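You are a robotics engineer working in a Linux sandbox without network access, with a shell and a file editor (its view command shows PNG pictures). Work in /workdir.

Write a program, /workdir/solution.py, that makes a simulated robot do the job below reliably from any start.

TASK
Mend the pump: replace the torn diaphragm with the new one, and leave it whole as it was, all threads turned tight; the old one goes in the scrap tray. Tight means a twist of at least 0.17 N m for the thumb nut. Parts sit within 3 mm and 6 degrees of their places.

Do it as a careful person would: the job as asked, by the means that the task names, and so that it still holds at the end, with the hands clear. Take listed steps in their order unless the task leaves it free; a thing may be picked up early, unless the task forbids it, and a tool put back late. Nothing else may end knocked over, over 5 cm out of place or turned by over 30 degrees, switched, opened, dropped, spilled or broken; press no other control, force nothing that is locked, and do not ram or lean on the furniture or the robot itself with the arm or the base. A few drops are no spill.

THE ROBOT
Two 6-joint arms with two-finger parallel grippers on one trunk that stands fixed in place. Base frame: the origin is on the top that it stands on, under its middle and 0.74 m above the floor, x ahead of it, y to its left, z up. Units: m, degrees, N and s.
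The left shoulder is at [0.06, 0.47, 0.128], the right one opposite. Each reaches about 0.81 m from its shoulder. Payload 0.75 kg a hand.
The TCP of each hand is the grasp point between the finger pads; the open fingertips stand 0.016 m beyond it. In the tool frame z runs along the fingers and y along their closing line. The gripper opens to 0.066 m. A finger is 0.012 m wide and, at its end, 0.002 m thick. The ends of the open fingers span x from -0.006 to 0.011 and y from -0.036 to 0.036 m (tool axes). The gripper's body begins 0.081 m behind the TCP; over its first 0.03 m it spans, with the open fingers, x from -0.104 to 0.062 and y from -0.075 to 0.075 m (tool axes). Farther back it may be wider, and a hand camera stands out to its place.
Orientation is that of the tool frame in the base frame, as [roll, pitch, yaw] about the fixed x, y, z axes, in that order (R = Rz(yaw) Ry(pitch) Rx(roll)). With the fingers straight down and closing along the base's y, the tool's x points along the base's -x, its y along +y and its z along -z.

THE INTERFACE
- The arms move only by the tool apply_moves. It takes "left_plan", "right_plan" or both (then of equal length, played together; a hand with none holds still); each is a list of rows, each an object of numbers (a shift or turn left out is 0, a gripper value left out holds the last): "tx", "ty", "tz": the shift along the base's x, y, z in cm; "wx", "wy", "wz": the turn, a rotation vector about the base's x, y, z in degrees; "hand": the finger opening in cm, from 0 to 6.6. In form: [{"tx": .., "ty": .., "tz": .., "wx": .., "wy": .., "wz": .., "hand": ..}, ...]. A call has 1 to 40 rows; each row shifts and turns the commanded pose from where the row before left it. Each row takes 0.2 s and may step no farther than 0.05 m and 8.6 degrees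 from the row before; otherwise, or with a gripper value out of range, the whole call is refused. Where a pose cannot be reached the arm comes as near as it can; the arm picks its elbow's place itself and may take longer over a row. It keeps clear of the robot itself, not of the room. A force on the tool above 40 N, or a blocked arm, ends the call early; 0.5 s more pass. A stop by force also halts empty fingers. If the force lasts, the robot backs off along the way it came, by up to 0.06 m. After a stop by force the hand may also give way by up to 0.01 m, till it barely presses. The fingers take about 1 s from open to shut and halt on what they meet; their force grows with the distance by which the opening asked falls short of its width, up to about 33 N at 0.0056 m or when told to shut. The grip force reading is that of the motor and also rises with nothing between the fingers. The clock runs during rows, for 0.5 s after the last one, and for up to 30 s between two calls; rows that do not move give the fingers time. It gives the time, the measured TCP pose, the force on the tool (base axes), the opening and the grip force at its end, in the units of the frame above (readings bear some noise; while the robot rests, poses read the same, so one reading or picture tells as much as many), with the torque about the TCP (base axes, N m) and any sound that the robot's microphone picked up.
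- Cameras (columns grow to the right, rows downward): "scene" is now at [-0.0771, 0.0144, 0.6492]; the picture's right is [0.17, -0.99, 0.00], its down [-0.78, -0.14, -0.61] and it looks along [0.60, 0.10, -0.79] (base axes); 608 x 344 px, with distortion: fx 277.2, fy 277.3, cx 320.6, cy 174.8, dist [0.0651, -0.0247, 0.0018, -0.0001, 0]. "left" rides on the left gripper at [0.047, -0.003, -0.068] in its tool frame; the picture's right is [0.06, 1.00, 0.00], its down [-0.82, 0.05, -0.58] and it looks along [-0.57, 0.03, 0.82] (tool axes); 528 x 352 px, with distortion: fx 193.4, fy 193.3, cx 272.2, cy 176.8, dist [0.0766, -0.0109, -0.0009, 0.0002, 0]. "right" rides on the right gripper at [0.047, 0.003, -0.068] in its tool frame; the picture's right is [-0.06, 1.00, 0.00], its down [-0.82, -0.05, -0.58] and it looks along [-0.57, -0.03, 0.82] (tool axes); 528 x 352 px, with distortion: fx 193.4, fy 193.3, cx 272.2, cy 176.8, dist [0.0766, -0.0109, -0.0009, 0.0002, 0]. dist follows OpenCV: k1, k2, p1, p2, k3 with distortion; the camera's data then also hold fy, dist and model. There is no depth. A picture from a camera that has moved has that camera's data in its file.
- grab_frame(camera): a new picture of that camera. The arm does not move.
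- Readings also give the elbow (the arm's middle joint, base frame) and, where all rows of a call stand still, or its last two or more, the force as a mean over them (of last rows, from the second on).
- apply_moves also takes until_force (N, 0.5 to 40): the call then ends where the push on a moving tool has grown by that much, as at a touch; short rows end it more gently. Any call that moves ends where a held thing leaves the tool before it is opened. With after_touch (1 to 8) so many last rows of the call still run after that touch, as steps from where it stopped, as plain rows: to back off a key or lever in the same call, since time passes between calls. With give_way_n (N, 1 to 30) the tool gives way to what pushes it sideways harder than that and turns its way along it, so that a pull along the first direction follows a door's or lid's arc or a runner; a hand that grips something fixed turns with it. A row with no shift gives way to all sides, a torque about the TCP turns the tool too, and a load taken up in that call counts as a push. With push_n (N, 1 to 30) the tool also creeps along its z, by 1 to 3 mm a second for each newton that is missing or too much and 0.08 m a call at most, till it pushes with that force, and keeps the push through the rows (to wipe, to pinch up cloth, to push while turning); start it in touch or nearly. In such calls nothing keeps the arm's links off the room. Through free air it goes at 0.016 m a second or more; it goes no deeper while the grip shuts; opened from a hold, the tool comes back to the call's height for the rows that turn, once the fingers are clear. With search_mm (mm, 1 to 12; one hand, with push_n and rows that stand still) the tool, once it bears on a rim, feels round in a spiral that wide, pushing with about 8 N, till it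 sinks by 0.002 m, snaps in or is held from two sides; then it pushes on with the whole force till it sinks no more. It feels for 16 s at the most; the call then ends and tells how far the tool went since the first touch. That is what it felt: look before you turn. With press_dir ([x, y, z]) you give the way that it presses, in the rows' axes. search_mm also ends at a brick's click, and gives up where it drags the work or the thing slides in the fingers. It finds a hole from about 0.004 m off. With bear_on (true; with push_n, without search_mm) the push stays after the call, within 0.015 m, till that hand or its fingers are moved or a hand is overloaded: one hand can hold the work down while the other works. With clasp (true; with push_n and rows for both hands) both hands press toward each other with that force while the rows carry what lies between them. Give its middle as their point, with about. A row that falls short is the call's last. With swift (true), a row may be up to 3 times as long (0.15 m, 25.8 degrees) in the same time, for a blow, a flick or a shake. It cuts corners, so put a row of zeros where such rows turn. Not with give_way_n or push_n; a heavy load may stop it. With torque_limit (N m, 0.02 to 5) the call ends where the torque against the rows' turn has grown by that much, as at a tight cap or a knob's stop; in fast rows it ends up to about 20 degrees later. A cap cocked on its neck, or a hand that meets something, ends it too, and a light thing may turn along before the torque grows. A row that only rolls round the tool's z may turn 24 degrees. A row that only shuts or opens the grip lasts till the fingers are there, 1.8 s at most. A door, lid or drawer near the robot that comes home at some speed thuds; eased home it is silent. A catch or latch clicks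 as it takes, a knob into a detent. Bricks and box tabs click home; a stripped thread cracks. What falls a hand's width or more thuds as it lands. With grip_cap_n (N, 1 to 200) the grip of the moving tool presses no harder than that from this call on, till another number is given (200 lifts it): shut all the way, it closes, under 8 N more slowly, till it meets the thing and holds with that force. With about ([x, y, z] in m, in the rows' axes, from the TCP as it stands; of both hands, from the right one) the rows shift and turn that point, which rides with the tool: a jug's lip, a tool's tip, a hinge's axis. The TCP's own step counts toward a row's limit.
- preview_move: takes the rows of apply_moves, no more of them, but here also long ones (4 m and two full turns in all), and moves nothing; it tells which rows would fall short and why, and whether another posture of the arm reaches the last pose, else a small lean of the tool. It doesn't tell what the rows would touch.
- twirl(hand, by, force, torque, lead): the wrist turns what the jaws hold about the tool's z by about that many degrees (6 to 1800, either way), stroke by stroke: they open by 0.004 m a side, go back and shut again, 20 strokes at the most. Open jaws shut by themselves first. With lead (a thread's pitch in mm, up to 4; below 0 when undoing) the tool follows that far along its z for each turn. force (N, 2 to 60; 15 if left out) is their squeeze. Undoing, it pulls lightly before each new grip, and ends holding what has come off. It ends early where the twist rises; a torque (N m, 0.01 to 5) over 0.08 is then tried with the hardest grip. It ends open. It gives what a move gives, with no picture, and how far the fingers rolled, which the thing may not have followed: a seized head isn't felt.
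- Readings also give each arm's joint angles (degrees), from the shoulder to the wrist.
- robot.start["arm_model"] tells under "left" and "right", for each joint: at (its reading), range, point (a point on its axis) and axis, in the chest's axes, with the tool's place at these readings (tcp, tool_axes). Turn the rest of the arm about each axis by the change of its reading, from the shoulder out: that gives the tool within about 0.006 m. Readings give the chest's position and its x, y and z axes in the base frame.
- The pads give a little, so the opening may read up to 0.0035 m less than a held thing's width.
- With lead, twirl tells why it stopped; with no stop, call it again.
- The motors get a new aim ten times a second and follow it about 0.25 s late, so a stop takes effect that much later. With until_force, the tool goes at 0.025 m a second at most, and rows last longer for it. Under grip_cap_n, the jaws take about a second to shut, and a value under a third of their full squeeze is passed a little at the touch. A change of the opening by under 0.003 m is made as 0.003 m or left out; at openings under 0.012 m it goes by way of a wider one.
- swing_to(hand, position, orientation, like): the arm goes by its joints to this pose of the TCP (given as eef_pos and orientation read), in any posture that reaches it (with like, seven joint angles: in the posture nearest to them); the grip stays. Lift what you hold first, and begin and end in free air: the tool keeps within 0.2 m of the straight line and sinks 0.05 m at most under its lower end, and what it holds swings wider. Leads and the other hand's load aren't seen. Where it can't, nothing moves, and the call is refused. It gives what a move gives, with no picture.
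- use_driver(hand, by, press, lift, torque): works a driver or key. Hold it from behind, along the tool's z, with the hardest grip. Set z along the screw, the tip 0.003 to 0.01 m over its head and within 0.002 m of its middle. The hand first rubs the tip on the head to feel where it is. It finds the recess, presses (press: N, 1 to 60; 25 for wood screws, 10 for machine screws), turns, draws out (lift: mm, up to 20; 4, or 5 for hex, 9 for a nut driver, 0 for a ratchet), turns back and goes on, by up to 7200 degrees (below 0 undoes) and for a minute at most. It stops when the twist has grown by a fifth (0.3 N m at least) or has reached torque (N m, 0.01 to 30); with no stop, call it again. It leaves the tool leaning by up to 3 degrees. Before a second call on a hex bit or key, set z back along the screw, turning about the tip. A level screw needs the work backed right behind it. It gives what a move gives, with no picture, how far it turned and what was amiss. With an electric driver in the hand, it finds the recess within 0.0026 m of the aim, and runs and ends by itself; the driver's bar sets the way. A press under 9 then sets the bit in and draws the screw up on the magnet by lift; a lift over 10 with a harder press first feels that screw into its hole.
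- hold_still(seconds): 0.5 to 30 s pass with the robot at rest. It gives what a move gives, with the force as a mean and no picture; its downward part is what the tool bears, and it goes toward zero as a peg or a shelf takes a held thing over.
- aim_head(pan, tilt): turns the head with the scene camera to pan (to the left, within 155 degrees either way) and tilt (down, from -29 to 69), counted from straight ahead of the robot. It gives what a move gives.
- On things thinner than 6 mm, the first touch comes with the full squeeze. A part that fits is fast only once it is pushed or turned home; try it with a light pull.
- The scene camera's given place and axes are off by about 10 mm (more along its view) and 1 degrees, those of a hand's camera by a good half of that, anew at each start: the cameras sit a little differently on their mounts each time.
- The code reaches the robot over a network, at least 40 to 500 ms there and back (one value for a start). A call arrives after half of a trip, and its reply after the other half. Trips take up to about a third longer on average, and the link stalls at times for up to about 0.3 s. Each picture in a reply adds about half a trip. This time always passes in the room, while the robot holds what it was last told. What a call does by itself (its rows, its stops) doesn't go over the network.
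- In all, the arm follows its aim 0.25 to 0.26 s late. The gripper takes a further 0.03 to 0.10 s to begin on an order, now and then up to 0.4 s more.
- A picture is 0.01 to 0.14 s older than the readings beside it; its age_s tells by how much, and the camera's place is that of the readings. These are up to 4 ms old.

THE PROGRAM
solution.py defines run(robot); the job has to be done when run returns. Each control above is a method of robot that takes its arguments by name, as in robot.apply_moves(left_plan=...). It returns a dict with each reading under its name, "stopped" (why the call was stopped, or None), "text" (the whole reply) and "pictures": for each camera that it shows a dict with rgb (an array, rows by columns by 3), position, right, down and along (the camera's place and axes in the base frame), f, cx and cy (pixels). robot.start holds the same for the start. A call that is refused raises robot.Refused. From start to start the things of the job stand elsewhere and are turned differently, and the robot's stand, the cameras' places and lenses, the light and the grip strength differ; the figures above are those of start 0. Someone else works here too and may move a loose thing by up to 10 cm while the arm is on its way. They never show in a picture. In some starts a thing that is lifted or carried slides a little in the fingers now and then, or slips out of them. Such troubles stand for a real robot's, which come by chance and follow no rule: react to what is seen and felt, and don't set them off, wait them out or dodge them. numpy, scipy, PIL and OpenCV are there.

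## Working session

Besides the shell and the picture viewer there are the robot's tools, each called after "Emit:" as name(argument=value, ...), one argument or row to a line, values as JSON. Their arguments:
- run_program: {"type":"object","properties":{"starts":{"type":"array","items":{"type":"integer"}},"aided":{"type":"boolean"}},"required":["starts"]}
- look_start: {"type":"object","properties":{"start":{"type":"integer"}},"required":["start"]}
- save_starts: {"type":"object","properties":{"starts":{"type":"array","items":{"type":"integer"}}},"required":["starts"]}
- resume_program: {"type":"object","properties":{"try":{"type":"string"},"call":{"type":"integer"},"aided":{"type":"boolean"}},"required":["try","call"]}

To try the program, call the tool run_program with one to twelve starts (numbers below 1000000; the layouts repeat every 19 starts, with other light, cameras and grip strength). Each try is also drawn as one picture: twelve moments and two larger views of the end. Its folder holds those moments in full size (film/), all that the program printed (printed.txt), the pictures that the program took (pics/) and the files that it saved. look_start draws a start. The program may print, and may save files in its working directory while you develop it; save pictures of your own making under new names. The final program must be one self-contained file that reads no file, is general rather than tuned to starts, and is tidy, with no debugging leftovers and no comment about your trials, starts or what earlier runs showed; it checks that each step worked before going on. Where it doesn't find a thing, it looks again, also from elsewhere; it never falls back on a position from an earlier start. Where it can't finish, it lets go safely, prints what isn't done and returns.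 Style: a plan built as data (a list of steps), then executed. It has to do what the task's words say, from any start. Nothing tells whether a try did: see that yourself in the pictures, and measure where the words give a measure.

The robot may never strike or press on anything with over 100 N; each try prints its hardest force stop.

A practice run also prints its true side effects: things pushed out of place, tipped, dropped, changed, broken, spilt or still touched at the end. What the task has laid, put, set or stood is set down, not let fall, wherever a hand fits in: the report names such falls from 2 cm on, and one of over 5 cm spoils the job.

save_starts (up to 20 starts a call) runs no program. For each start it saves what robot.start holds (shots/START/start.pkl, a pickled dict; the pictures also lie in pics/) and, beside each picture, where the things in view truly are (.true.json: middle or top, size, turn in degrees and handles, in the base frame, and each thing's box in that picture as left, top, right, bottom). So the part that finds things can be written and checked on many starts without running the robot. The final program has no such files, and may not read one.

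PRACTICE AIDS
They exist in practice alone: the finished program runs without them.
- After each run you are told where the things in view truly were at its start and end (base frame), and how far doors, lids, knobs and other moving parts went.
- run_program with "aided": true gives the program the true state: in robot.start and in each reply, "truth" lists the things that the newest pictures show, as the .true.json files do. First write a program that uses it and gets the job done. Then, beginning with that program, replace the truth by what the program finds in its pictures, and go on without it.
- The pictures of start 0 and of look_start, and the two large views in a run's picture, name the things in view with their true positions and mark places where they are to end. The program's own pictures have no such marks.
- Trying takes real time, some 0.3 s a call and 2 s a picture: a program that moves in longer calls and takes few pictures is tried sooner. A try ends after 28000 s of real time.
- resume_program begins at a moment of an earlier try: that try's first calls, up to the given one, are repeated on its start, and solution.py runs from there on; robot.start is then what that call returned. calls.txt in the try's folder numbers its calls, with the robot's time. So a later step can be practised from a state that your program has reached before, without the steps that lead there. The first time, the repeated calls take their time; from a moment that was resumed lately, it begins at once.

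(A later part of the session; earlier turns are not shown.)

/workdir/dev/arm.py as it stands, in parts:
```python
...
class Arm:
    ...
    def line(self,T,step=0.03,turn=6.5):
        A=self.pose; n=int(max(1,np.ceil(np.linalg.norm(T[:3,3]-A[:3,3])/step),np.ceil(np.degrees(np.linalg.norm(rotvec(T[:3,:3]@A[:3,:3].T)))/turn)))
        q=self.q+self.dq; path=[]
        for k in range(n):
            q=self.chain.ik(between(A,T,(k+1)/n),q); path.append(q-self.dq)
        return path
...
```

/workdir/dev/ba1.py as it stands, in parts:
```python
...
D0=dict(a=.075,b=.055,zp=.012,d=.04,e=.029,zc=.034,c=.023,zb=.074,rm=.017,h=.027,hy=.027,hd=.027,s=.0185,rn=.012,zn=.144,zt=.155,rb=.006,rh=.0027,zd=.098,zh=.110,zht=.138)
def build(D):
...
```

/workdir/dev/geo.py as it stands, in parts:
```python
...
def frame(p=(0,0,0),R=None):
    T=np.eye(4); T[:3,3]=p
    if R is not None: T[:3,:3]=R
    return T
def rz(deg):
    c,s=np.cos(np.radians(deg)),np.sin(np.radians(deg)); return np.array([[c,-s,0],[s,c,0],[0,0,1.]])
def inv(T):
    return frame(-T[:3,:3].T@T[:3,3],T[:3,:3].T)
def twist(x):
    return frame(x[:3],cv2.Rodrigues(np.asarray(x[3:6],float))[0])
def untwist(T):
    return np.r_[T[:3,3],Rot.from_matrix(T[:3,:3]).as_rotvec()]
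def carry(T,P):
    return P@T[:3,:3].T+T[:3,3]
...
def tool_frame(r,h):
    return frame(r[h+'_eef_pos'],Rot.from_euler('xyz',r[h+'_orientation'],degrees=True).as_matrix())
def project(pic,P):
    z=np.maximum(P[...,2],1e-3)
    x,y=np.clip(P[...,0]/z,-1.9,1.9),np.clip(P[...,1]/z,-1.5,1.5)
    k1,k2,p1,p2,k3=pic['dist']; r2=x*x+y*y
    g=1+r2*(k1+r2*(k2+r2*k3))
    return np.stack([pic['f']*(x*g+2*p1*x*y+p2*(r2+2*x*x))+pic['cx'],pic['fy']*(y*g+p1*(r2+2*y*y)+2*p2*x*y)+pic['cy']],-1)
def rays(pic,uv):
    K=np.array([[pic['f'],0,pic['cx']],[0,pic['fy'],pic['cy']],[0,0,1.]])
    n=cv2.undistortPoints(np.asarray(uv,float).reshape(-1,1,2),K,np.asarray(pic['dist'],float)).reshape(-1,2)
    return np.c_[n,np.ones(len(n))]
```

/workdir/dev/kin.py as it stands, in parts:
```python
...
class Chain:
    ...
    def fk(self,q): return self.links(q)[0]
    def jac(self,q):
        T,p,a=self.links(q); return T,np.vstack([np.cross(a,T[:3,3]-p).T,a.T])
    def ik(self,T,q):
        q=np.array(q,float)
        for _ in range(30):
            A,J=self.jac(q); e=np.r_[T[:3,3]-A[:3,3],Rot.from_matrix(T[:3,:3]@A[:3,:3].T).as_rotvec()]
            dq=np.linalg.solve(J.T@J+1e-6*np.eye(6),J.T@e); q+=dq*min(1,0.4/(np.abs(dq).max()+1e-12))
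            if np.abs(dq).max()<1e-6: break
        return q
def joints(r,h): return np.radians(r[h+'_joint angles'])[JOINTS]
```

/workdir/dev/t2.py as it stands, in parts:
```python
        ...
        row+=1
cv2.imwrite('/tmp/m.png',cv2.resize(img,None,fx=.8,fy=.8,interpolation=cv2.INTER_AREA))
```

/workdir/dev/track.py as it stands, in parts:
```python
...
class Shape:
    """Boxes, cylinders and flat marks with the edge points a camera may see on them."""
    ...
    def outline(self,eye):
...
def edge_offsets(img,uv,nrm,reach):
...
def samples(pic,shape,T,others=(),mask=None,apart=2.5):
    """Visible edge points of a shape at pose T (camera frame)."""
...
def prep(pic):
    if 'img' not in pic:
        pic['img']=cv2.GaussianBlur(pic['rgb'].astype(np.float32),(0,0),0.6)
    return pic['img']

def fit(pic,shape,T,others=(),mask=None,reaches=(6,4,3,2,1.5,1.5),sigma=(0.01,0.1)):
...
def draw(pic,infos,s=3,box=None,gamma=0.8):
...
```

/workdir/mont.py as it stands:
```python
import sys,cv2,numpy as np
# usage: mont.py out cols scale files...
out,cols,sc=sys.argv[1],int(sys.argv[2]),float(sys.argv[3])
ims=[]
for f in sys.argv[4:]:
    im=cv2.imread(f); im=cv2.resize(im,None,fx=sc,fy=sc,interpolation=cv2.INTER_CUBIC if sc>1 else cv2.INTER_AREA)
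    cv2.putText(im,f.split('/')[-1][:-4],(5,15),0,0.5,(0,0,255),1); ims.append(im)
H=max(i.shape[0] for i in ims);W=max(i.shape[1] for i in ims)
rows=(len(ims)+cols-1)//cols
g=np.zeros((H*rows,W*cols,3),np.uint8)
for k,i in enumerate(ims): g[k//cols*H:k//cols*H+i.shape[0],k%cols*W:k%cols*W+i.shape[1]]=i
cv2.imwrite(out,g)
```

```bash
cd /workdir/dev; cat > t5.py <<'EOF'
import pickle
from arm import *
from track import *
np.set_printoptions(precision=2,suppress=True,linewidth=200)
d=pickle.load(open('/workdir/runs/004_start0/log.pkl','rb')); pic=d['log'][19]['pic']
class R: pass
r=R(); r.start=d['start']; a=Arm(r,'left'); x=pickle.load(open('t1.pkl','rb'))[2]
M=a.mount0@twist(x[6:12])
def hit(uv,y):
    v=M[:3,:3]@rays(pic,[uv])[0]; return (M[:3,3]+v*(y-M[1,3])/v[1])*1e3
for uv in ((202.5,138),(205,156),(122,351)): print(hit(uv,-.033))
for uv in ((341.5,144.5),(337,162),(409,351)): print(hit(uv,.033))
for uv in ((247,140),(248,158),(192,351)): print(hit(uv,-.012))
def plane(u1,u2,shift):
    v=rays(pic,[u1,u2])@M[:3,:3].T; n=np.cross(*v); return n,n@(M[:3,3]+[0,shift,0])
P=[plane((199,138),(0,182),.033),plane((244,140),(110,188),.012)]
for z in (.016,-.03):
    A=np.array([p[0] for p in P]); b=np.array([p[1] for p in P])
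    print(z,np.linalg.solve(A[:,:2],b-A[:,2]*z)*1e3)
EOF
python3 t5.py
```

```text
[  9.24 -33.    13.76]
[  0.28 -33.    13.18]
[-11.22 -33.   -54.31]
[ 7.94 33.   17.35]
[-1.5 33.  16.6]
[-14.37  33.   -53.06]
[ 13.1  -12.     5.77]
[  2.88 -12.     8.71]
[ 14.52 -12.   -61.59]
0.016 [ 7.35 -4.9 ]
-0.03 [ 17.68 -21.99]
```

```bash
cd /workdir/dev; cat > t5.py <<'EOF'
import pickle
from arm import *
from track import *
np.set_printoptions(precision=2,suppress=True,linewidth=200)
class R: pass
F=dict(xa=.0086,za=.016,xb=-.0006,zb=.0155,xc=-.011,y0=0.,xr=.0086,yr=.0018,xd=.017,yd=.0205)
def fingers(F,gap):
    S=Shape(); n=np.array([1,0,-1.])
    for s in (-1,1):
        y=s*(gap/2+F['y0'])
        S.line('tip',(F['xa'],y,F['za']),(F['xb'],y,F['zb']),n,8)
        S.line('far',(F['xb'],y,F['zb']),(F['xc'],y,-.045),n,40)
        S.line('ridge',(F['xr'],y+s*F['yr'],F['za']),(F['xd'],y+s*F['yd'],-.025),n,30)
    return S
out=pickle.load(open('t4.pkl','rb')); rng=np.random.default_rng(0)
for o in out:
    r=R(); r.start=o['start']; a=Arm(r,o['h']); o['M0']=a.mount0@twist(o['x'][6:12]); o['mount0']=a.mount0
    l=o['G'][0]; best=None
    for j in range(25):
        T,q,I=fit(l['pic'],fingers(F,l['gap']),inv(o['M0']@twist(np.r_[rng.normal(size=3)*.002,0,0,0])),reaches=(10,8,6,4,3,2),sigma=(.005,.002))
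        if best is None or q>best[1]: best=(T,q,I)
    o['M']=inv(best[0]); print(best[1],untwist(inv(o['M0'])@o['M'])[:3]*1e3)
free=[k for k in F if k!='za']; n=len(free)
for it in range(14):
    H=np.zeros((n+48,n+48)); b=np.zeros(n+48); H[:n,:n]=np.eye(n)/.003**2; rs=[]; reach=4 if it<6 else 2
    for i,o in enumerate(out):
        sl=np.r_[np.arange(n),n+6*i+np.arange(6)]; o['I']=[]
        W=np.diag(1/np.r_[.0015,.002,.003,.005,.005,.005]**2); H[n+6*i:n+6*i+6,n+6*i:n+6*i+6]+=W; b[n+6*i:n+6*i+6]-=W@untwist(inv(o['M0'])@o['M'])
        for l in o['G']:
            pic=l['pic']; S=fingers(F,l['gap']); T=inv(o['M']); idx,P,uv,nrm,ids=samples(pic,S,T); eye=o['M'][:3,3]
            off,g,br=edge_offsets(prep(pic),uv,nrm,reach)
            J=[((project(pic,carry(T,fingers({**F,k:F[k]+1e-4},l['gap']).outline(eye)[0][idx]))-uv)*nrm).sum(1)*1e4 for k in free]
            J+=[((project(pic,carry(inv(o['M']@twist(e*1e-4)),P))-uv)*nrm).sum(1)*1e4 for e in np.eye(6)]
            J=np.array(J).T; w=np.clip((g-2)/10,0,1)/(1+(off/(reach*.4))**2)**2
            H[np.ix_(sl,sl)]+=J.T@(J*w[:,None]); b[sl]+=J.T@(w*off); rs.append(off[g>8]); o['I'].append(dict(uv=uv,r=off,g=g))
    dx=np.linalg.solve(H,b)
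    for k,v in zip(free,dx): F[k]+=v
    for i,o in enumerate(out): o['M']=o['M']@twist(dx[n+6*i:n+6*i+6])
print({k:round(float(v)*1e3,2) for k,v in F.items()},np.median(np.abs(np.concatenate(rs))))
for o in out:
    e=untwist(o['M']@inv(o['M0'])); t=untwist(inv(o['mount0'])@o['M']); print(o['s'],o['h'],'tool-frame diff',e[:3]*1e3,np.degrees(e[3:]),'dc',t[:3]*1e3,np.degrees(t[3:]))
cv2.imwrite('/tmp/m.png',np.vstack([np.hstack([draw(o['G'][k]['pic'],[o['I'][k]],2,(60,100,480,352),.6) for k in (0,2)]) for o in out[:2]]))
pickle.dump((F,out),open('t5.pkl','wb'))
EOF
python3 t5.py
```

```text
0.9935897435897436 [-0.05  0.37 -1.08]
0.9487179487179487 [-0.1  -0.16 -0.07]
0.9102564102564102 [-0.01 -0.36  0.34]
0.8910256410256411 [-0.26  1.62 -1.44]
0.9423076923076923 [ 0.47 -0.22  0.16]
0.8141025641025641 [ 0.26 -0.8   0.46]
0.8717948717948718 [ 0.21  0.03 -0.7 ]
0.9102564102564102 [-0.34  0.33 -1.74]
{'xa': 14.82, 'za': 16.0, 'xb': -1.31, 'zb': 17.16, 'xc': -12.07, 'y0': 0.49, 'xr': 8.85, 'yr': 0.85, 'xd': 17.23, 'yd': 18.64} 0.15095745027065277
11 left tool-frame diff [ 0.23  0.01 -1.11] [-0.12 -0.01 -0.15] dc [ 2.54  6.9  -9.21] [ 0.14 -0.05 -0.1 ]
11 right tool-frame diff [ 0.17 -0.06 -0.15] [ 0.03  0.11 -0.19] dc [-1.46 -5.32 -0.65] [-0.04 -0.15 -0.48]
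12 left tool-frame diff [ 0.01 -0.01  0.28] [0.08 0.09 0.22] dc [-0.11 -2.69 -6.69] [-0.13  0.25  0.7 ]
12 right tool-frame diff [-0.7  -0.28 -1.74] [-0.08 -0.07  0.28] dc [-1.1   2.11  4.35] [-0.52  0.37  1.04]
15 left tool-frame diff [-0.01  0.48  0.18] [-0.01  0.01  0.14] dc [ 2.08 -2.63  0.58] [-0.63  0.15  0.04]
15 right tool-frame diff [0.56 0.31 0.58] [-0.16  0.06  0.49] dc [-5.31 -3.92 -6.33] [0.26 0.34 0.86]
18 left tool-frame diff [ 0.26 -0.11 -0.91] [ 0.17 -0.06 -0.13] dc [-3.35 -4.98 -5.6 ] [-0.04 -0.46 -0.62]
18 right tool-frame diff [ 0.52 -0.12 -1.18] [-0.24 -0.16  0.42] dc [-0.53  2.06  1.88] [-0.12  0.11  0.86]
```

View /tmp/m.png

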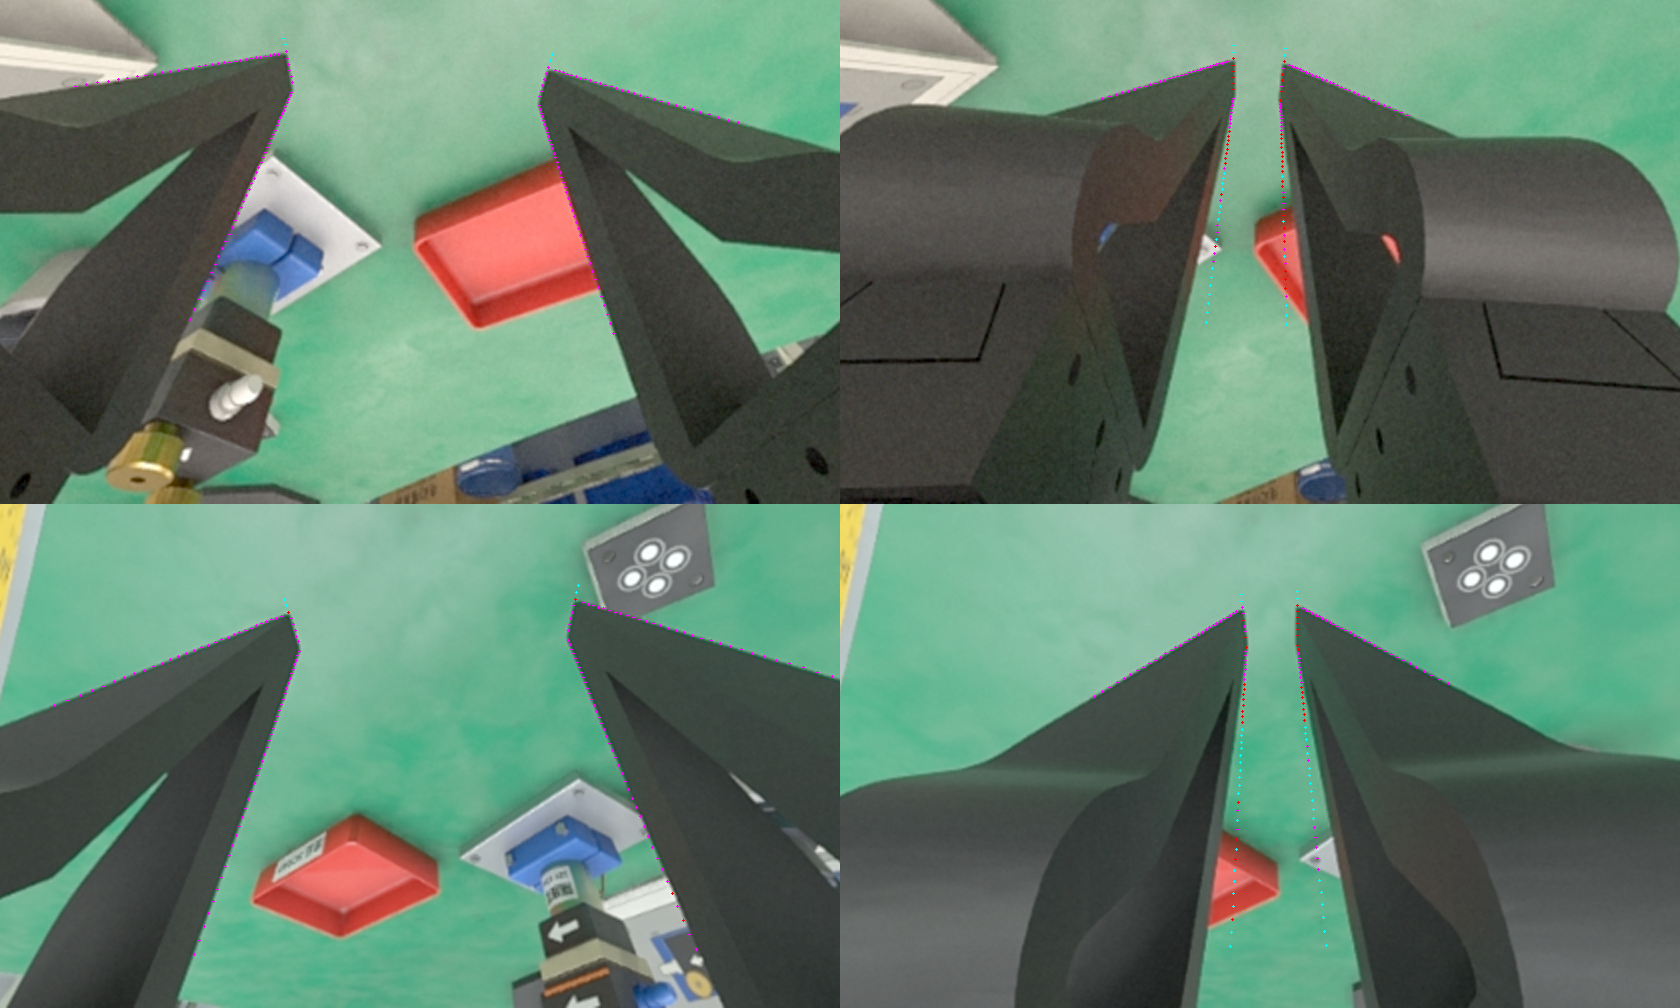

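```bash
cd /workdir/dev; sed -i "s/F=dict(xa=.0086,za=.016,xb=-.0006,zb=.0155,xc=-.011,y0=0.,xr=.0086,yr=.0018,xd=.017,yd=.0205)/F=dict(xa=.0088,za=.016,xb=-.0006,zb=.016,xc=-.006,yc=.002,y0=0.,xr=.0088,yr=.001,xd=.0172,yd=.0187)/; s/(F\['xc'\],y,-.045)/(F['xc'],y+s*F['yc'],-.045)/; s/if k!='za'\]/if k not in ('za','xa','zb')]/" t5.py; python3 t5.py
```

```text
0.5384615384615384 [ 0.77  1.04 -2.43]
0.48717948717948717 [ 0.38  0.27 -0.69]
0.5384615384615384 [-0.16  2.29 -8.08]
0.5128205128205128 [-0.27  1.3   0.41]
0.5192307692307693 [ 0.38  1.59 -4.95]
0.5384615384615384 [-0.68 -0.15 -1.34]
0.5448717948717948 [-0.1   0.28 -0.08]
0.5384615384615384 [-0.24  0.   -0.01]
{'xa': 8.8, 'za': 16.0, 'xb': -1.05, 'zb': 16.0, 'xc': -23.17, 'yc': 6.19, 'y0': -0.01, 'xr': 8.83, 'yr': 1.7, 'xd': 17.04, 'yd': 19.91} 0.10075005888938904
11 left tool-frame diff [ 0.06 -0.02 -0.42] [-0.21 -0.03 -0.17] dc [ 2.35  6.62 -8.55] [ 0.12  0.04 -0.07]
11 right tool-frame diff [0.08 0.03 0.37] [ 0.18  0.01 -0.1 ] dc [-1.11 -5.71 -0.17] [-0.14 -0.33 -0.5 ]
12 left tool-frame diff [-0.07 -0.11  0.78] [-0.02  0.02  0.16] dc [-0.38 -3.04 -6.23] [-0.21  0.35  0.71]
12 right tool-frame diff [-1.11 -0.15 -0.29] [0.2  0.1  0.42] dc [-0.52  1.81  5.77] [-0.37  0.05  0.98]
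15 left tool-frame diff [-0.18  0.44  0.9 ] [-0.09 -0.02  0.11] dc [ 1.91 -2.97  1.27] [-0.68  0.23  0.07]
15 right tool-frame diff [0.5  0.37 1.08] [-0.01 -0.01  0.61] dc [-4.95 -4.29 -5.9 ] [0.18 0.16 0.87]
18 left tool-frame diff [ 0.03 -0.26  0.02] [-0.14 -0.01 -0.3 ] dc [-4.05 -5.29 -4.69] [-0.01 -0.11 -0.57]
18 right tool-frame diff [0.15 0.06 0.15] [ 0.16 -0.04  0.64] dc [0.31 1.72 3.17] [-0.02 -0.35  0.8 ]
```

View /tmp/m.png

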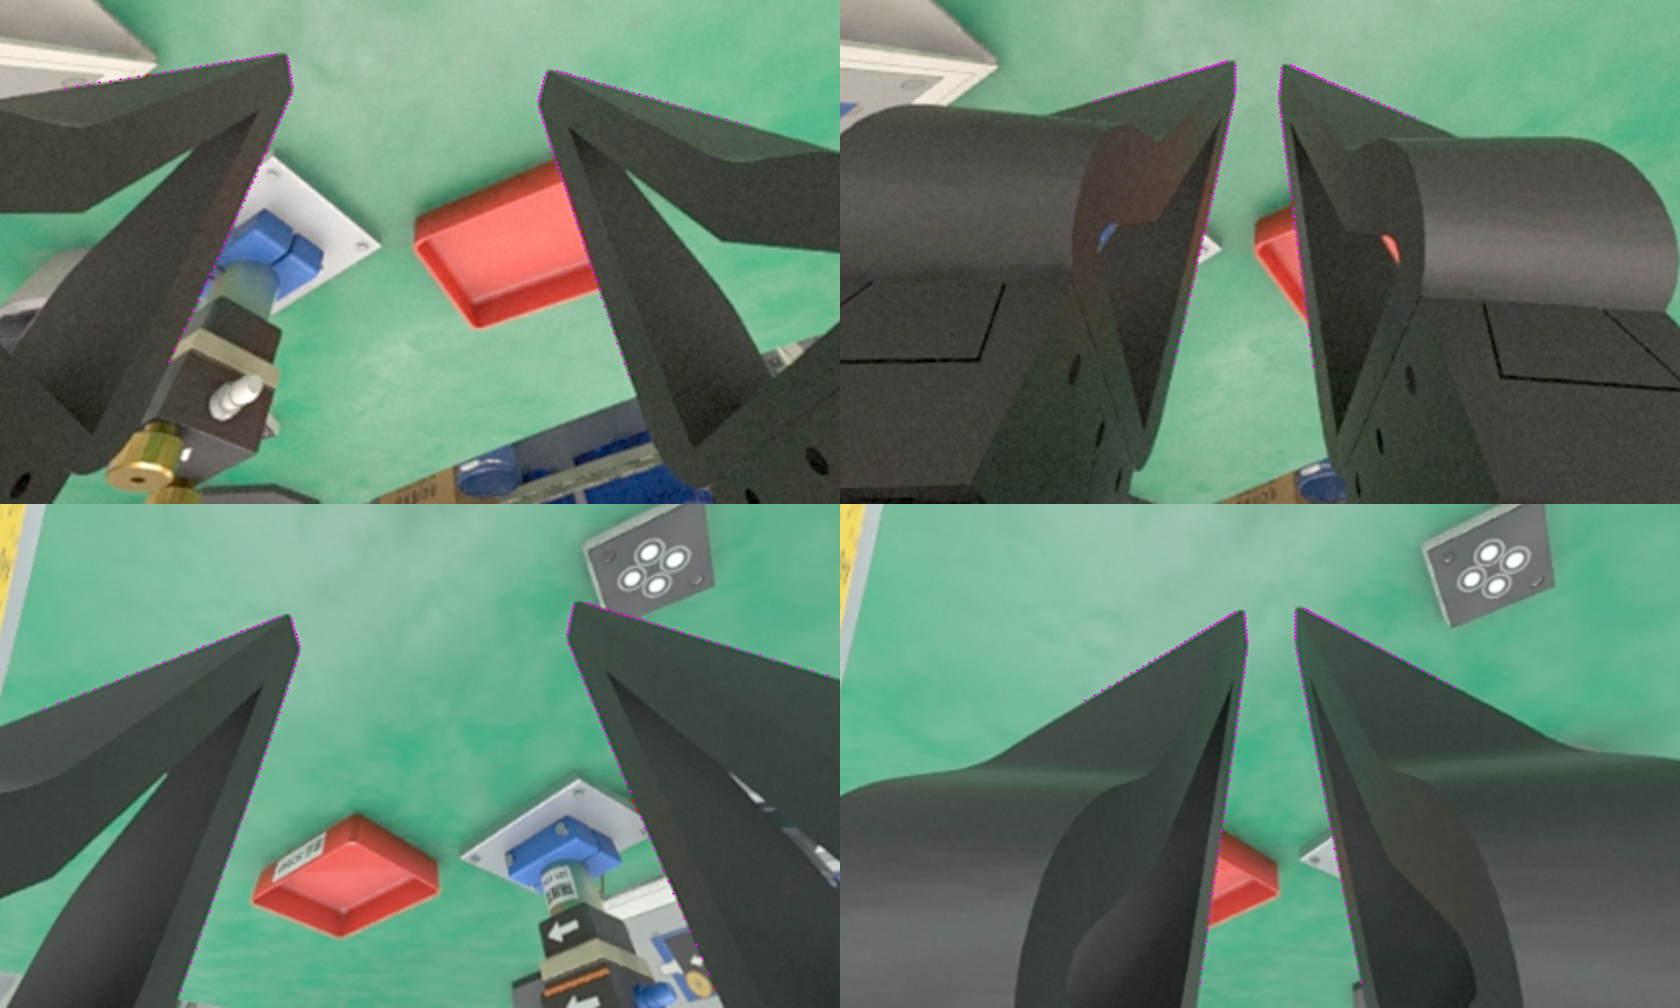

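```bash
cd /workdir/dev; cat > arm.py <<'EOF'
from kin import *
from track import *
from scipy.optimize import least_squares
PLAY=np.radians([0.15,0.90,0.47,0.11,0.15,0.10])
def down(yaw,tilt=0):
    return rz(yaw)@cv2.Rodrigues(np.array([0,-np.radians(tilt),0]))[0]@np.diag([-1.,1,-1])
def rotvec(R): return Rot.from_matrix(R).as_rotvec()
def between(A,B,u):
    return frame(A[:3,3]+u*(B[:3,3]-A[:3,3]),cv2.Rodrigues(u*rotvec(B[:3,:3]@A[:3,:3].T))[0]@A[:3,:3])
def apart(A,B): return np.r_[A[:3,3]-B[:3,3],rotvec(A[:3,:3]@B[:3,:3].T)]
def shifted(T,dx=0,dy=0,dz=0): return frame(T[:3,3]+[dx,dy,dz],T[:3,:3])
def finger_points(gap,s):
    y=s*gap/2
    return np.array([(.0088,y,.016),(-.00105,y,.016),(-.02317,y+s*.00619,-.045),(.00883,y+s*.0017,.016),(.01704,y+s*.0199,-.025)])
def fingers(gap):
    S=Shape(); n=np.array([1,0,-1.])
    for s in (-1,1):
        p=finger_points(gap,s)
        S.line('tip',p[0],p[1],n,8).line('far',p[1],p[2],n,40).line('ridge',p[3],p[4],n,30)
    return S
class Arm:
    def __init__(self,robot,hand):
        self.robot,self.hand=robot,hand; st=robot.start
        self.chain=Chain(st,hand); self.dq=np.zeros(6); self.dc=np.zeros(6)
        self.mount0=frame([0.047,-0.003 if hand=='left' else 0.003,-0.068],Rot.from_euler('xyz',[-35.15,0,86.6 if hand=='left' else 93.4],degrees=True).as_matrix())
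        self.read(st); self.qc=self.q.copy(); self.log=[]; self.way=np.zeros(6); self.trace=[]
        self.s=np.r_[np.zeros(12),PLAY]; self.P=np.diag(np.r_[[.004]*3,[.008]*3,np.radians([.1,.3,.3,.15,.15,.1]),np.radians([.03,.1,.07,.03,.03,.03])]**2)
    def read(self,r):
        h=self.hand; q=joints(r,h); self.reply=r
        self.q=(q+self.chain.ik(tool_frame(r,h),q))/2
        self.gap=r[h+'_finger_gap']; self.force=np.array(r[h+'_force']); self.torque=np.array(r[h+'_torque'])
    @property
    def pose(self): return self.chain.fk(self.q+self.dq)
    @property
    def mount(self): return self.mount0@twist(self.dc)
    @property
    def cam(self): return self.pose@self.mount
    def lead(self,q):
        T,J=self.chain.jac(q); B=np.eye(6); B[3:,3:]=T[:3,:3]
        return np.hstack([np.linalg.solve(J.T@J+1e-5*np.eye(6),J.T@B),np.eye(6)])
    def rebase(self):
        self.qc=self.q.copy(); self.s[:6]=0; self.way[:]=0
        self.P[:6]=0; self.P[:,:6]=0; self.P[:6,:6]=np.diag(np.r_[[.003]*3,[.006]*3]**2)
    def send(self,path,grip=None,still=1,learn=True,slack=1.0,**kw):
        rows=[]; T=self.chain.fk(self.qc); way=np.zeros(6); qc=self.qc; before=self.q; ref=self.q.copy()
        off=self.qc-self.q-self.lead(self.q)@self.s[:12]
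        for q in path:
            d=q-ref; moving=np.abs(d)>np.radians(0.025)
            way=np.where(moving,np.sign(d),way); ref=np.where(moving,q,ref)
            off=np.where(moving,way*self.s[12:]*slack,off); qc=ref+off+self.lead(ref)@self.s[:12]
            N=self.chain.fk(qc); e=apart(N,T); T=N
            rows.append(dict(zip(('tx','ty','tz','wx','wy','wz'),np.r_[e[:3]*100,np.degrees(e[3:])].tolist())))
        rows+=[{'tx':0.0} for _ in range(still)]
        if grip is not None:
            for r in rows: r['hand']=grip*100
        r=self.robot.apply_moves(**{self.hand+'_plan':rows},**kw); self.read(r); self.qc=qc
        self.way=np.where(way!=0,way,self.way)
        if learn and not r['stopped'] and len(path): self.learn(before,way)
        self.trace.append(dict(q=self.q.copy(),qc=qc.copy(),goal=ref,way=way,s=self.s.copy(),F=self.force,M=self.torque,learn=learn))
        return r
    def learn(self,before,way):
        far=np.abs(self.q-before).max()
        self.P+=np.diag(np.r_[[min(.0005,.0001+.03*far)]*3,[.0001+.001*far]*3,[.0001+.004*far]*6,(.005+.15*min(far,1))*PLAY]**2)
        G=self.lead(self.q); o=self.qc-self.q
        for j in np.flatnonzero(way):
            h=np.r_[G[j],way[j]*np.eye(6)[j]]; r=o[j]-h@self.s
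            if abs(self.q[j]-before[j])>np.radians(.08) or r*way[j]>0:
                k=self.P@h/(h@self.P@h+np.radians(.05)**2); self.s+=k*r; self.P-=np.outer(k,h@self.P)
        self.s[12:]=np.clip(self.s[12:],.5*PLAY,1.6*PLAY)
    def line(self,T,step=0.03,turn=6.5):
        A=self.pose; e=apart(T,A); n=int(max(1,np.ceil(np.linalg.norm(e[:3])/step),np.ceil(np.degrees(np.linalg.norm(e[3:]))/turn)))
        q=self.q+self.dq; path=[]
        for k in range(n):
            q=self.chain.ik(between(A,T,(k+1)/n),q); path.append(q-self.dq)
        return path
    def move(self,T,step=0.03,**kw): return self.send(self.line(T,step),**kw)
    def miss(self,T): return apart(self.pose,T)*np.r_[[1e3]*3,[57.3]*3]
    def nudge(self,T,tol,**kw):
        A,J=self.chain.jac(self.q+self.dq); e=apart(T,A)/tol; J=J/tol[:,None]; best=None
        for fixed in ((),(1,),(2,),(1,2)):
            free=[j for j in range(6) if j not in fixed]; d=np.zeros(6)
            d[free]=np.linalg.lstsq(J[:,free],e,rcond=None)[0]
            cost=np.sum((J@d-e)**2)+sum(np.sum((J[:,j]*np.radians(.12 if d[j]*self.way[j]<=0 else .05))**2) for j in (1,2) if j in free)
            if best is None or cost<best[0]: best=(cost,d)
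        return self.send([self.q+best[1]],still=2,**kw)
    def settle(self,T,xy=.0004,z=.001,rot=.3,tries=6):
        tol=np.r_[xy,xy,z,[np.radians(rot)]*3]
        for k in range(tries):
            if np.linalg.norm(apart(T,self.pose)/tol)<1.4: break
            self.nudge(T,tol)
        return k
    def shot(self,tag=''):
        r=self.robot.grab_frame(camera=self.hand); pic=r['pictures'][self.hand]
        self.log.append(dict(tag=tag,pic=dict(pic),q=self.q.copy(),gap=self.gap,dq=self.dq.copy(),dc=self.dc.copy(),hand=self.hand,truth=r.get('truth')))
        return pic
    def mask(self,pic,margin=3):
        H,W=pic['rgb'].shape[:2]; m=np.zeros((H,W),np.uint8); Ti=inv(self.mount)
        for s in (-1,1):
            a,b,c,r,d=project(pic,carry(Ti,finger_points(self.gap,s))); side=0 if s<0 else W
            c=b+(c-b)*(H-b[1])/(c[1]-b[1]); k=r+(d-r)*min(35/max(d[1]-r[1],1),3)
            cv2.fillPoly(m,[np.array([r,a,b,c,(side,H),(side,k[1]-8),k]).round().astype(np.int32)],1)
        return cv2.dilate(m,np.ones((2*margin+1,2*margin+1),np.uint8))

class Calib:
    def __init__(self,arm,pump):
        self.arm=arm; self.p0=np.array(pump); self.x=np.zeros(15); self.views=[]; self.fing=[]
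        self.sig=np.r_[.015,.012,.012,.04,.04,.04,[.005]*3,[.008]*3,.0005,.0005,.005]
    def pump(self,x=None):
        p=self.p0+(self.x if x is None else x)[12:]; return frame([p[0],p[1],0],rz(np.degrees(p[2])))
    def cam(self,x,q): return self.arm.chain.fk(q+x[:6])@self.arm.mount0@twist(x[6:12])
    def solve(self):
        a=self.arm
        def res(x):
            o=[x/self.sig]
            for T,L in self.fing: o.append(L@untwist(inv(T)@inv(a.mount0@twist(x[6:12]))))
            for q,T,L in self.views: o.append(L@untwist(inv(T)@inv(self.cam(x,q))@self.pump(x)))
            return np.concatenate(o)
        r=least_squares(res,self.x,x_scale=self.sig); self.x=r.x; self.cov=np.linalg.inv(r.jac.T@r.jac); a.dq,a.dc=self.x[:6],self.x[6:12]
    def see_fingers(self,pic):
        a=self.arm; rng=np.random.default_rng(0); best=None; S=fingers(a.gap)
        for j in range(40):
            T,q,I=fit(pic,S,inv(a.mount@twist(np.r_[rng.normal(size=3)*.004*(j>0),0,0,0])),reaches=(12,8,6,4,3,2,1.5),sigma=(.01,.005))
            if best is None or q>best[1]: best=(T,q,I)
            if q>.9: break
        T,q,I=best; self.fing.append((T,np.linalg.cholesky(I['H']+np.eye(6)).T)); self.solve(); return q
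    def see_pump(self,pic,S,need=.7):
        a=self.arm; rng=np.random.default_rng(0); best=None; m=a.mask(pic)
        for j in range(40):
            x=rng.multivariate_normal(self.x,self.cov*2) if j else self.x
            T,q,I=fit(pic,S,inv(self.cam(x,a.q))@self.pump(x),mask=m,reaches=(10,8,6,4,3,2,1.5,1.5) if len(self.views)<2 else (4,3,2,1.5,1.5))
            if best is None or q>best[1]: best=(T,q,I)
            if q>need: break
        T,q,I=best
        if q>need-.1:
            r=(inv(T)@inv(a.mount))[:3,3]; B=np.eye(6); B[:3,3:]=np.cross(np.eye(3),r).T*-1
            C=np.linalg.inv(I['H']+np.eye(6))+B@np.diag(np.r_[[.0004]*3,[.0015]*3]**2)@B.T
            self.views.append((a.q.copy(),T,np.linalg.cholesky(np.linalg.inv(C)).T)); self.solve()
        return best
EOF
cat > exp.py <<'EOF'
from arm import *
import pickle
from ba1 import build,D0
np.set_printoptions(precision=2,suppress=True,linewidth=200)
D=dict(D0,a=.0745,b=.0545,zc=.036,c=.024,zb=.074,zh=.1087,e=.0295,zt=.1545); FULL=build(D)
def truth(r,name): return [t for t in r['truth'] if t['name']==name]
def show(a,tag,T=None):
    r=a.reply; h=a.hand; P=a.pose
    extra=[l for l in r['text'].split('\n') if not l.startswith(('left','right','chest','head pan','time_s'))]
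    print(tag,'t',r['time_s'],'p',P[:3,3]*1e3,'' if T is None else a.miss(T),'F',a.force,'M',a.torque,'gap',a.gap,r[h+'_gripper_force'],r['stopped'] or '',extra or '')
def setup(robot):
    st=robot.start; t=truth(st,'valve head')[0]; c=np.array(t['centre'])*[1,1,0]
    h='left' if c[1]>0 else 'right'; sg=1 if h=='left' else -1
    a=Arm(robot,h); C=Calib(a,[c[0],c[1],np.radians(t['yaw'])]); sh=np.array([.06,sg*.47,0]); az=np.degrees(np.arctan2(*(c-sh)[1::-1]))
    for k,(yaw,back,z) in enumerate(((0,.03,.24),(60,.03,.2),(-40,.04,.2),(0,.05,.19))):
        y=az+yaw*sg; d=np.array([np.cos(np.radians(y)),np.sin(np.radians(y)),0])
        T=frame(c-d*back+[0,0,z],down(y)); a.move(T,still=2); pic=a.shot('cal')
        if k==0: print('fingers',C.see_fingers(pic))
        print('pump',C.see_pump(pic,FULL)[1],a.miss(T),np.degrees(a.dq),a.dc[:3]*1e3)
    return a,C,az
def save(a,C): pickle.dump(dict(log=a.log,trace=a.trace,start=a.robot.start,x=C.x,p0=C.p0,hand=a.hand,s=a.s,P=a.P,qc=a.qc,way=a.way,views=C.views,fing=C.fing),open('log.pkl','wb'))
def restore(robot,path):
    d=pickle.load(open(path,'rb')); cur=robot.start
    class R: start=d['start']
    a=Arm(R,d['hand']); a.robot=robot; C=Calib(a,d['p0']); C.x=d['x']; C.views=d['views']; C.fing=d['fing']; C.solve(); a.read(cur); a.s=d['s']; a.P=d['P']; a.qc=d['qc']; a.way=d['way']
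    return a,C
EOF
cd ..; cat > solution.py <<'EOF'
import sys; sys.path.insert(0,'/workdir/dev')
from exp import *
def run(robot):
    a,C,az=setup(robot)
    try:
        P=C.pump(); n=carry(P,np.array([.0185,.0185,0]))
        for z in (.19,.17,.158):
            T=frame(n+[0,0,z],down(az)); a.move(T,grip=.036,still=2); show(a,'move',T); k=a.settle(T); show(a,f'settle{k}',T)
            Tf,q,I=C.see_pump(a.shot('nut'),FULL); print(q,'vision vs model',apart(P@inv(Tf)@inv(a.mount),a.pose)*np.r_[[1e3]*3,[57.3]*3])
        for i in range(3):
            r=robot.twirl(hand=a.hand,by=-1080,force=15,lead=-0.8); a.read(r); a.rebase(); show(a,'twirl',T); print(r['text']); print({k:v for k,v in r.items() if not k.startswith(('left','right','truth','text'))})
            a.shot('twirl'); print(truth(a.log[-1],'thumb nut'))
            if a.gap<.026: break
    finally: save(a,C)
EOF
```

```text
(no output)
```

Emit:
run_program(
  starts=[0],
  aided=true,
)

```text
start 0: the program ran to its end; ended at 247 s after 23 calls; force stops 0; side effects: none; picture: runs/007_start0/film.png
truly, at the start (base frame, m): new diaphragm middle [0.237, -0.078, 0.006], turned 163.0 degrees; valve head middle [0.152, 0.095, 0.124], turned 45.0 degrees; thumb nut middle [0.152, 0.069, 0.146], turned 45.0 degrees; thumb nut middle [0.152, 0.122, 0.146], turned 45.0 degrees; torn diaphragm middle [0.152, 0.095, 0.104], turned 45.0 degrees; mend scrap top [0.401, 0.158, 0.004], turned 76.0 degrees; scrap tray middle [0.401, 0.158, 0.015], turned 76.0 degrees
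truly, at the end (base frame, m): new diaphragm middle [0.237, -0.078, 0.006], turned 163.0 degrees; valve head middle [0.152, 0.095, 0.124], turned 45.0 degrees; thumb nut middle [0.152, 0.069, 0.146], turned 45.0 degrees; thumb nut middle [0.152, 0.122, 0.151], turned 1.0 degrees; torn diaphragm middle [0.152, 0.095, 0.104], turned 45.0 degrees; mend scrap top [0.401, 0.158, 0.004], turned 76.0 degrees; scrap tray middle [0.401, 0.158, 0.015], turned 76.0 degrees; repair leaflet middle [-0.219, 0.074, 0.133], turned 51.0 degrees
tation: [179.9, -0.6, 179.9]
right_force: [0.2, -0.5, -0.2]
right_mean force: [-0.09, -0.03, 0.15]
right_torque: [0.0, -0.02, 0.01]
right_finger_gap: 0.0661
right_gripper_force: 0.2
right_joint angles: [-0.1, -19.2, 0.0, 90.8, 0.1, 109.1, 0.0]
right_elbow: [0.0181, -0.4699, 0.431]
chest position: [0.0001, 0.0001, 0.1282]
chest axes: [[1.0, 0.0, 0.0], [0.0, 1.0, 0.0], [0.0, 0.0, 1.0]]
head pan, tilt: [9.9, 52.2]
fingers rolled: -720.0
strokes: 5
{'stopped': None, 'time_s': 170.4, 'chest position': [0.0001, 0.0001, 0.1282], 'chest axes': [[1.0, 0.0, 0.0], [0.0, 1.0, 0.0], [0.0, 0.0, 1.0]], 'head pan, tilt': [9.9, 52.2], 'fingers rolled': -720.0, 'strokes': 5, 'pictures': {}}
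[{'name': 'thumb nut', 'centre': [0.152, 0.069, 0.146], 'size': [0.024, 0.023, 0.017], 'yaw': 45.0, 'tilt': 0, 'foot_top_z': [0.138, 0.155]}, {'name': 'thumb nut', 'centre': [0.152, 0.122, 0.15], 'size': [0.024, 0.023, 0.017], 'yaw': -177.0, 'tilt': 0, 'foot_top_z': [0.141, 0.158]}]
twirl t 247.2 p [152.29 121.75 160.59] [  0.05   0.5    2.59   0.93  -2.31 148.58] F [-1.2  2.2 -0.9] M [-0.07 -0.07  0.04] gap 0.0353 0.1  ['fingers rolled: -900.0', 'strokes: 6']
time_s: 247.2
left_eef_pos: [0.1547, 0.1288, 0.1586]
left_orientation: [177.8, 2.9, -106.9]
left_force: [-1.2, 2.2, -0.9]
left_mean force: [-0.28, 1.72, -1.5]
left_torque: [-0.07, -0.07, 0.04]
left_finger_gap: 0.0353
left_gripper_force: 0.1
left_joint angles: [74.3, 2.8, 0.0, 100.1, 0.3, 80.7, 147.3]
left_elbow: [0.08, 0.3992, 0.4249]
right_eef_pos: [0.3002, -0.4702, 0.3259]
right_orientation: [179.9, -0.6, 179.9]
right_force: [0.5, -0.6, 0.3]
right_mean force: [0.22, -0.04, -0.08]
right_torque: [-0.01, 0.02, -0.05]
right_finger_gap: 0.0661
right_gripper_force: 0.0
right_joint angles: [-0.1, -19.2, 0.0, 90.8, 0.1, 109.1, 0.0]
right_elbow: [0.0181, -0.4699, 0.431]
chest position: [0.0001, 0.0001, 0.1282]
chest axes: [[1.0, 0.0, 0.0], [0.0, 1.0, 0.0], [0.0, 0.0, 1.0]]
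head pan, tilt: [9.9, 52.2]
fingers rolled: -900.0
strokes: 6
{'stopped': None, 'time_s': 247.2, 'chest position': [0.0001, 0.0001, 0.1282], 'chest axes': [[1.0, 0.0, 0.0], [0.0, 1.0, 0.0], [0.0, 0.0, 1.0]], 'head pan, tilt': [9.9, 52.2], 'fingers rolled': -900.0, 'strokes': 6, 'pictures': {}}
[{'name': 'thumb nut', 'centre': [0.152, 0.069, 0.146], 'size': [0.024, 0.023, 0.017], 'yaw': 45.0, 'tilt': 0, 'foot_top_z': [0.138, 0.155]}, {'name': 'thumb nut', 'centre': [0.152, 0.122, 0.151], 'size': [0.024, 0.023, 0.017], 'yaw': 1.0, 'tilt': 0, 'foot_top_z': [0.143, 0.16]}]
```

```bash
cd /workdir/runs/007_start0; grep -vE "^(left|right|chest|head pan|time_s|\{)" printed.txt | cut -c1-330; cat calls.txt | tail -8; cd pics; python3 /workdir/mont.py /tmp/m.png 3 1 $(ls *left.png | tail -6)
```

```text
fingers 0.9551282051282052
pump 0.8354755784061697 [-4.63 -6.   -1.28 -0.76 -0.48 -0.2 ] [ 1.1  -0.04 -0.58 -0.6  -1.04  0.54] [-0.27  0.5  -2.02]
pump 0.8121827411167513 [-0.16  0.16 -0.11  0.18 -0.4  -0.35] [ 0.97 -0.16 -0.39 -0.45 -1.34  0.47] [-0.37  0.76 -2.06]
pump 0.8530183727034121 [ 1.03 -0.76 -1.44  0.01  0.53 -0.1 ] [ 0.99 -0.18 -0.3  -0.54 -1.4   0.4 ] [-0.27  0.85 -2.09]
pump 0.7986111111111112 [-0.39  1.25  0.57 -0.08 -0.18 -0.13] [ 1.01 -0.21 -0.25 -0.56 -1.44  0.34] [-0.29  0.86 -2.09]
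move t 15.2 p [152.87 121.36 189.42] [ 0.63  0.11 -0.58 -0.09  0.11  0.2 ] F [-1.4  4.5 -2.1] M [-0.1  -0.04  0.  ] gap 0.0361 0.0  
settle1 t 16.4 p [152.37 121.12 190.2 ] [ 0.13 -0.13  0.2   0.06 -0.27 -0.18] F [-1.2  4.2 -2. ] M [-0.12  0.    0.  ] gap 0.0361 0.1  
0.8536585365853658 vision vs model [ 0.29 -0.22 -0.28  0.13  0.09  0.05]
move t 18.0 p [151.39 121.23 169.67] [-0.85 -0.01 -0.33 -0.24 -0.01  0.13] F [-0.6 -0.7  0.7] M [0.02 0.   0.01] gap 0.0361 0.1  
settle1 t 19.2 p [152.05 121.51 169.57] [-0.19  0.26 -0.43 -0.19 -0.    0.13] F [-0.5 -0.4  1.5] M [-0.03  0.08  0.02] gap 0.0361 0.0  
0.8448753462603878 vision vs model [ 0.19 -0.22 -0.55  0.19  0.04  0.07]
move t 20.7 p [152.66 121.15 158.84] [ 0.43 -0.09  0.84  0.04  0.05 -0.26] F [-0.2 -0.5  2.6] M [0.14 0.02 0.01] gap 0.0361 0.1  
settle1 t 21.9 p [152.44 121.52 157.83] [ 0.2   0.27 -0.17  0.04  0.05 -0.21] F [ 1.  -0.3  2.6] M [0.1  0.04 0.  ] gap 0.0361 0.0  
0.8559077809798271 vision vs model [-0.1  -0.12 -0.34  0.19  0.02 -0.03]
twirl t 97.7 p [151.6  118.92 156.99] [ -0.64  -2.33  -1.01  -0.37  -1.32 148.86] F [1.  0.  0.1] M [-0.02  0.01  0.02] gap 0.0365 0.0  ['fingers rolled: -871.0', 'strokes: 7']
fingers rolled: -871.0
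strokes: 7
[{'name': 'thumb nut', 'centre': [0.152, 0.069, 0.146], 'size': [0.024, 0.023, 0.017], 'yaw': 45.0, 'tilt': 0, 'foot_top_z': [0.138, 0.155]}, {'name': 'thumb nut', 'centre': [0.152, 0.122, 0.148], 'size': [0.024, 0.023, 0.017], 'yaw': 179.0, 'tilt': 0, 'foot_top_z': [0.14, 0.157]}]
twirl t 170.4 p [152.85 122.73 158.  ] [  0.61   1.48  -0.     0.57  -1.85 150.67] F [0.  0.2 0.2] M [ 0.   -0.04  0.  ] gap 0.0555 0.0  ['fingers rolled: -720.0', 'strokes: 5']
fingers rolled: -720.0
strokes: 5
[{'name': 'thumb nut', 'centre': [0.152, 0.069, 0.146], 'size': [0.024, 0.023, 0.017], 'yaw': 45.0, 'tilt': 0, 'foot_top_z': [0.138, 0.155]}, {'name': 'thumb nut', 'centre': [0.152, 0.122, 0.15], 'size': [0.024, 0.023, 0.017], 'yaw': -177.0, 'tilt': 0, 'foot_top_z': [0.141, 0.158]}]
twirl t 247.2 p [152.29 121.75 160.59] [  0.05   0.5    2.59   0.93  -2.31 148.58] F [-1.2  2.2 -0.9] M [-0.07 -0.07  0.04] gap 0.0353 0.1  ['fingers rolled: -900.0', 'strokes: 6']
fingers rolled: -900.0
strokes: 6
[{'name': 'thumb nut', 'centre': [0.152, 0.069, 0.146], 'size': [0.024, 0.023, 0.017], 'yaw': 45.0, 'tilt': 0, 'foot_top_z': [0.138, 0.155]}, {'name': 'thumb nut', 'centre': [0.152, 0.122, 0.151], 'size': [0.024, 0.023, 0.017], 'yaw': 1.0, 'tilt': 0, 'foot_top_z': [0.143, 0.16]}]
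16 21.9 s apply_moves
17 22.0 s grab_frame
18 97.7 s twirl
19 97.8 s grab_frame
20 170.4 s twirl
21 170.5 s grab_frame
22 247.2 s twirl
23 247.3 s grab_frame
```

View /tmp/m.png

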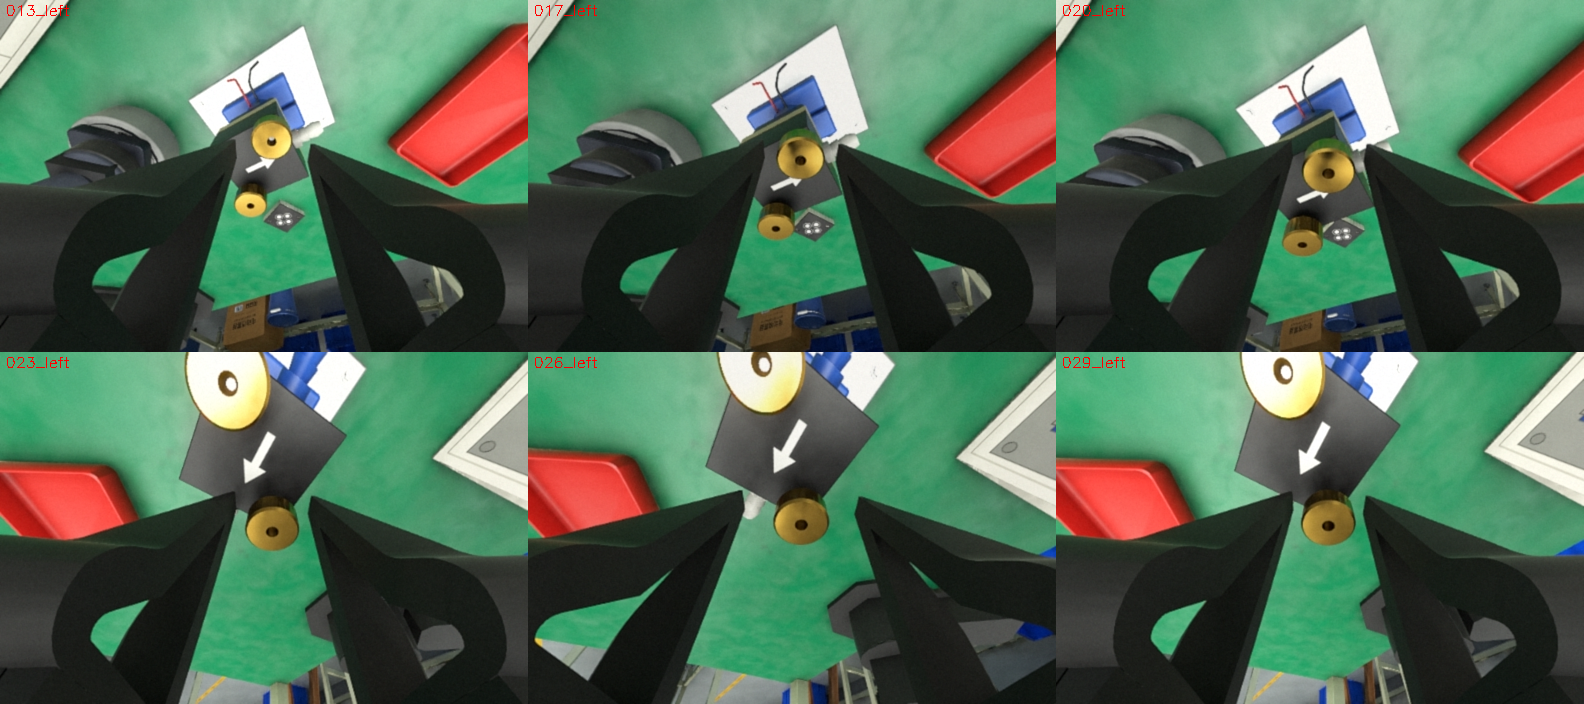

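```bash
cd /workdir; cat > solution.py <<'EOF'
import sys; sys.path.insert(0,'/workdir/dev')
from exp import *
def tr(a,name): print('    ',[(t['centre'],t['yaw'],t['tilt']) for t in truth(a.log[-1],name)])
def run(robot):
    a,C=restore(robot,'/workdir/runs/007_start0/log.pkl')
    try:
        P=C.pump(); n=carry(P,np.array([.0185,.0185,0])); T=frame(n+[0,0,.163],a.pose[:3,:3])
        for i in range(6):
            r=robot.twirl(hand=a.hand,by=-540,force=15,lead=-0.8); a.read(r); a.rebase(); show(a,'twirl',T)
            a.shot('twirl'); tr(a,'thumb nut')
            if a.gap<.026: break
        if a.gap<.026:
            a.move(shifted(a.pose,dz=.02),still=2); show(a,'lift'); a.shot('lift'); tr(a,'thumb nut')
    finally: save(a,C)
EOF
```

```text
(no output)
```

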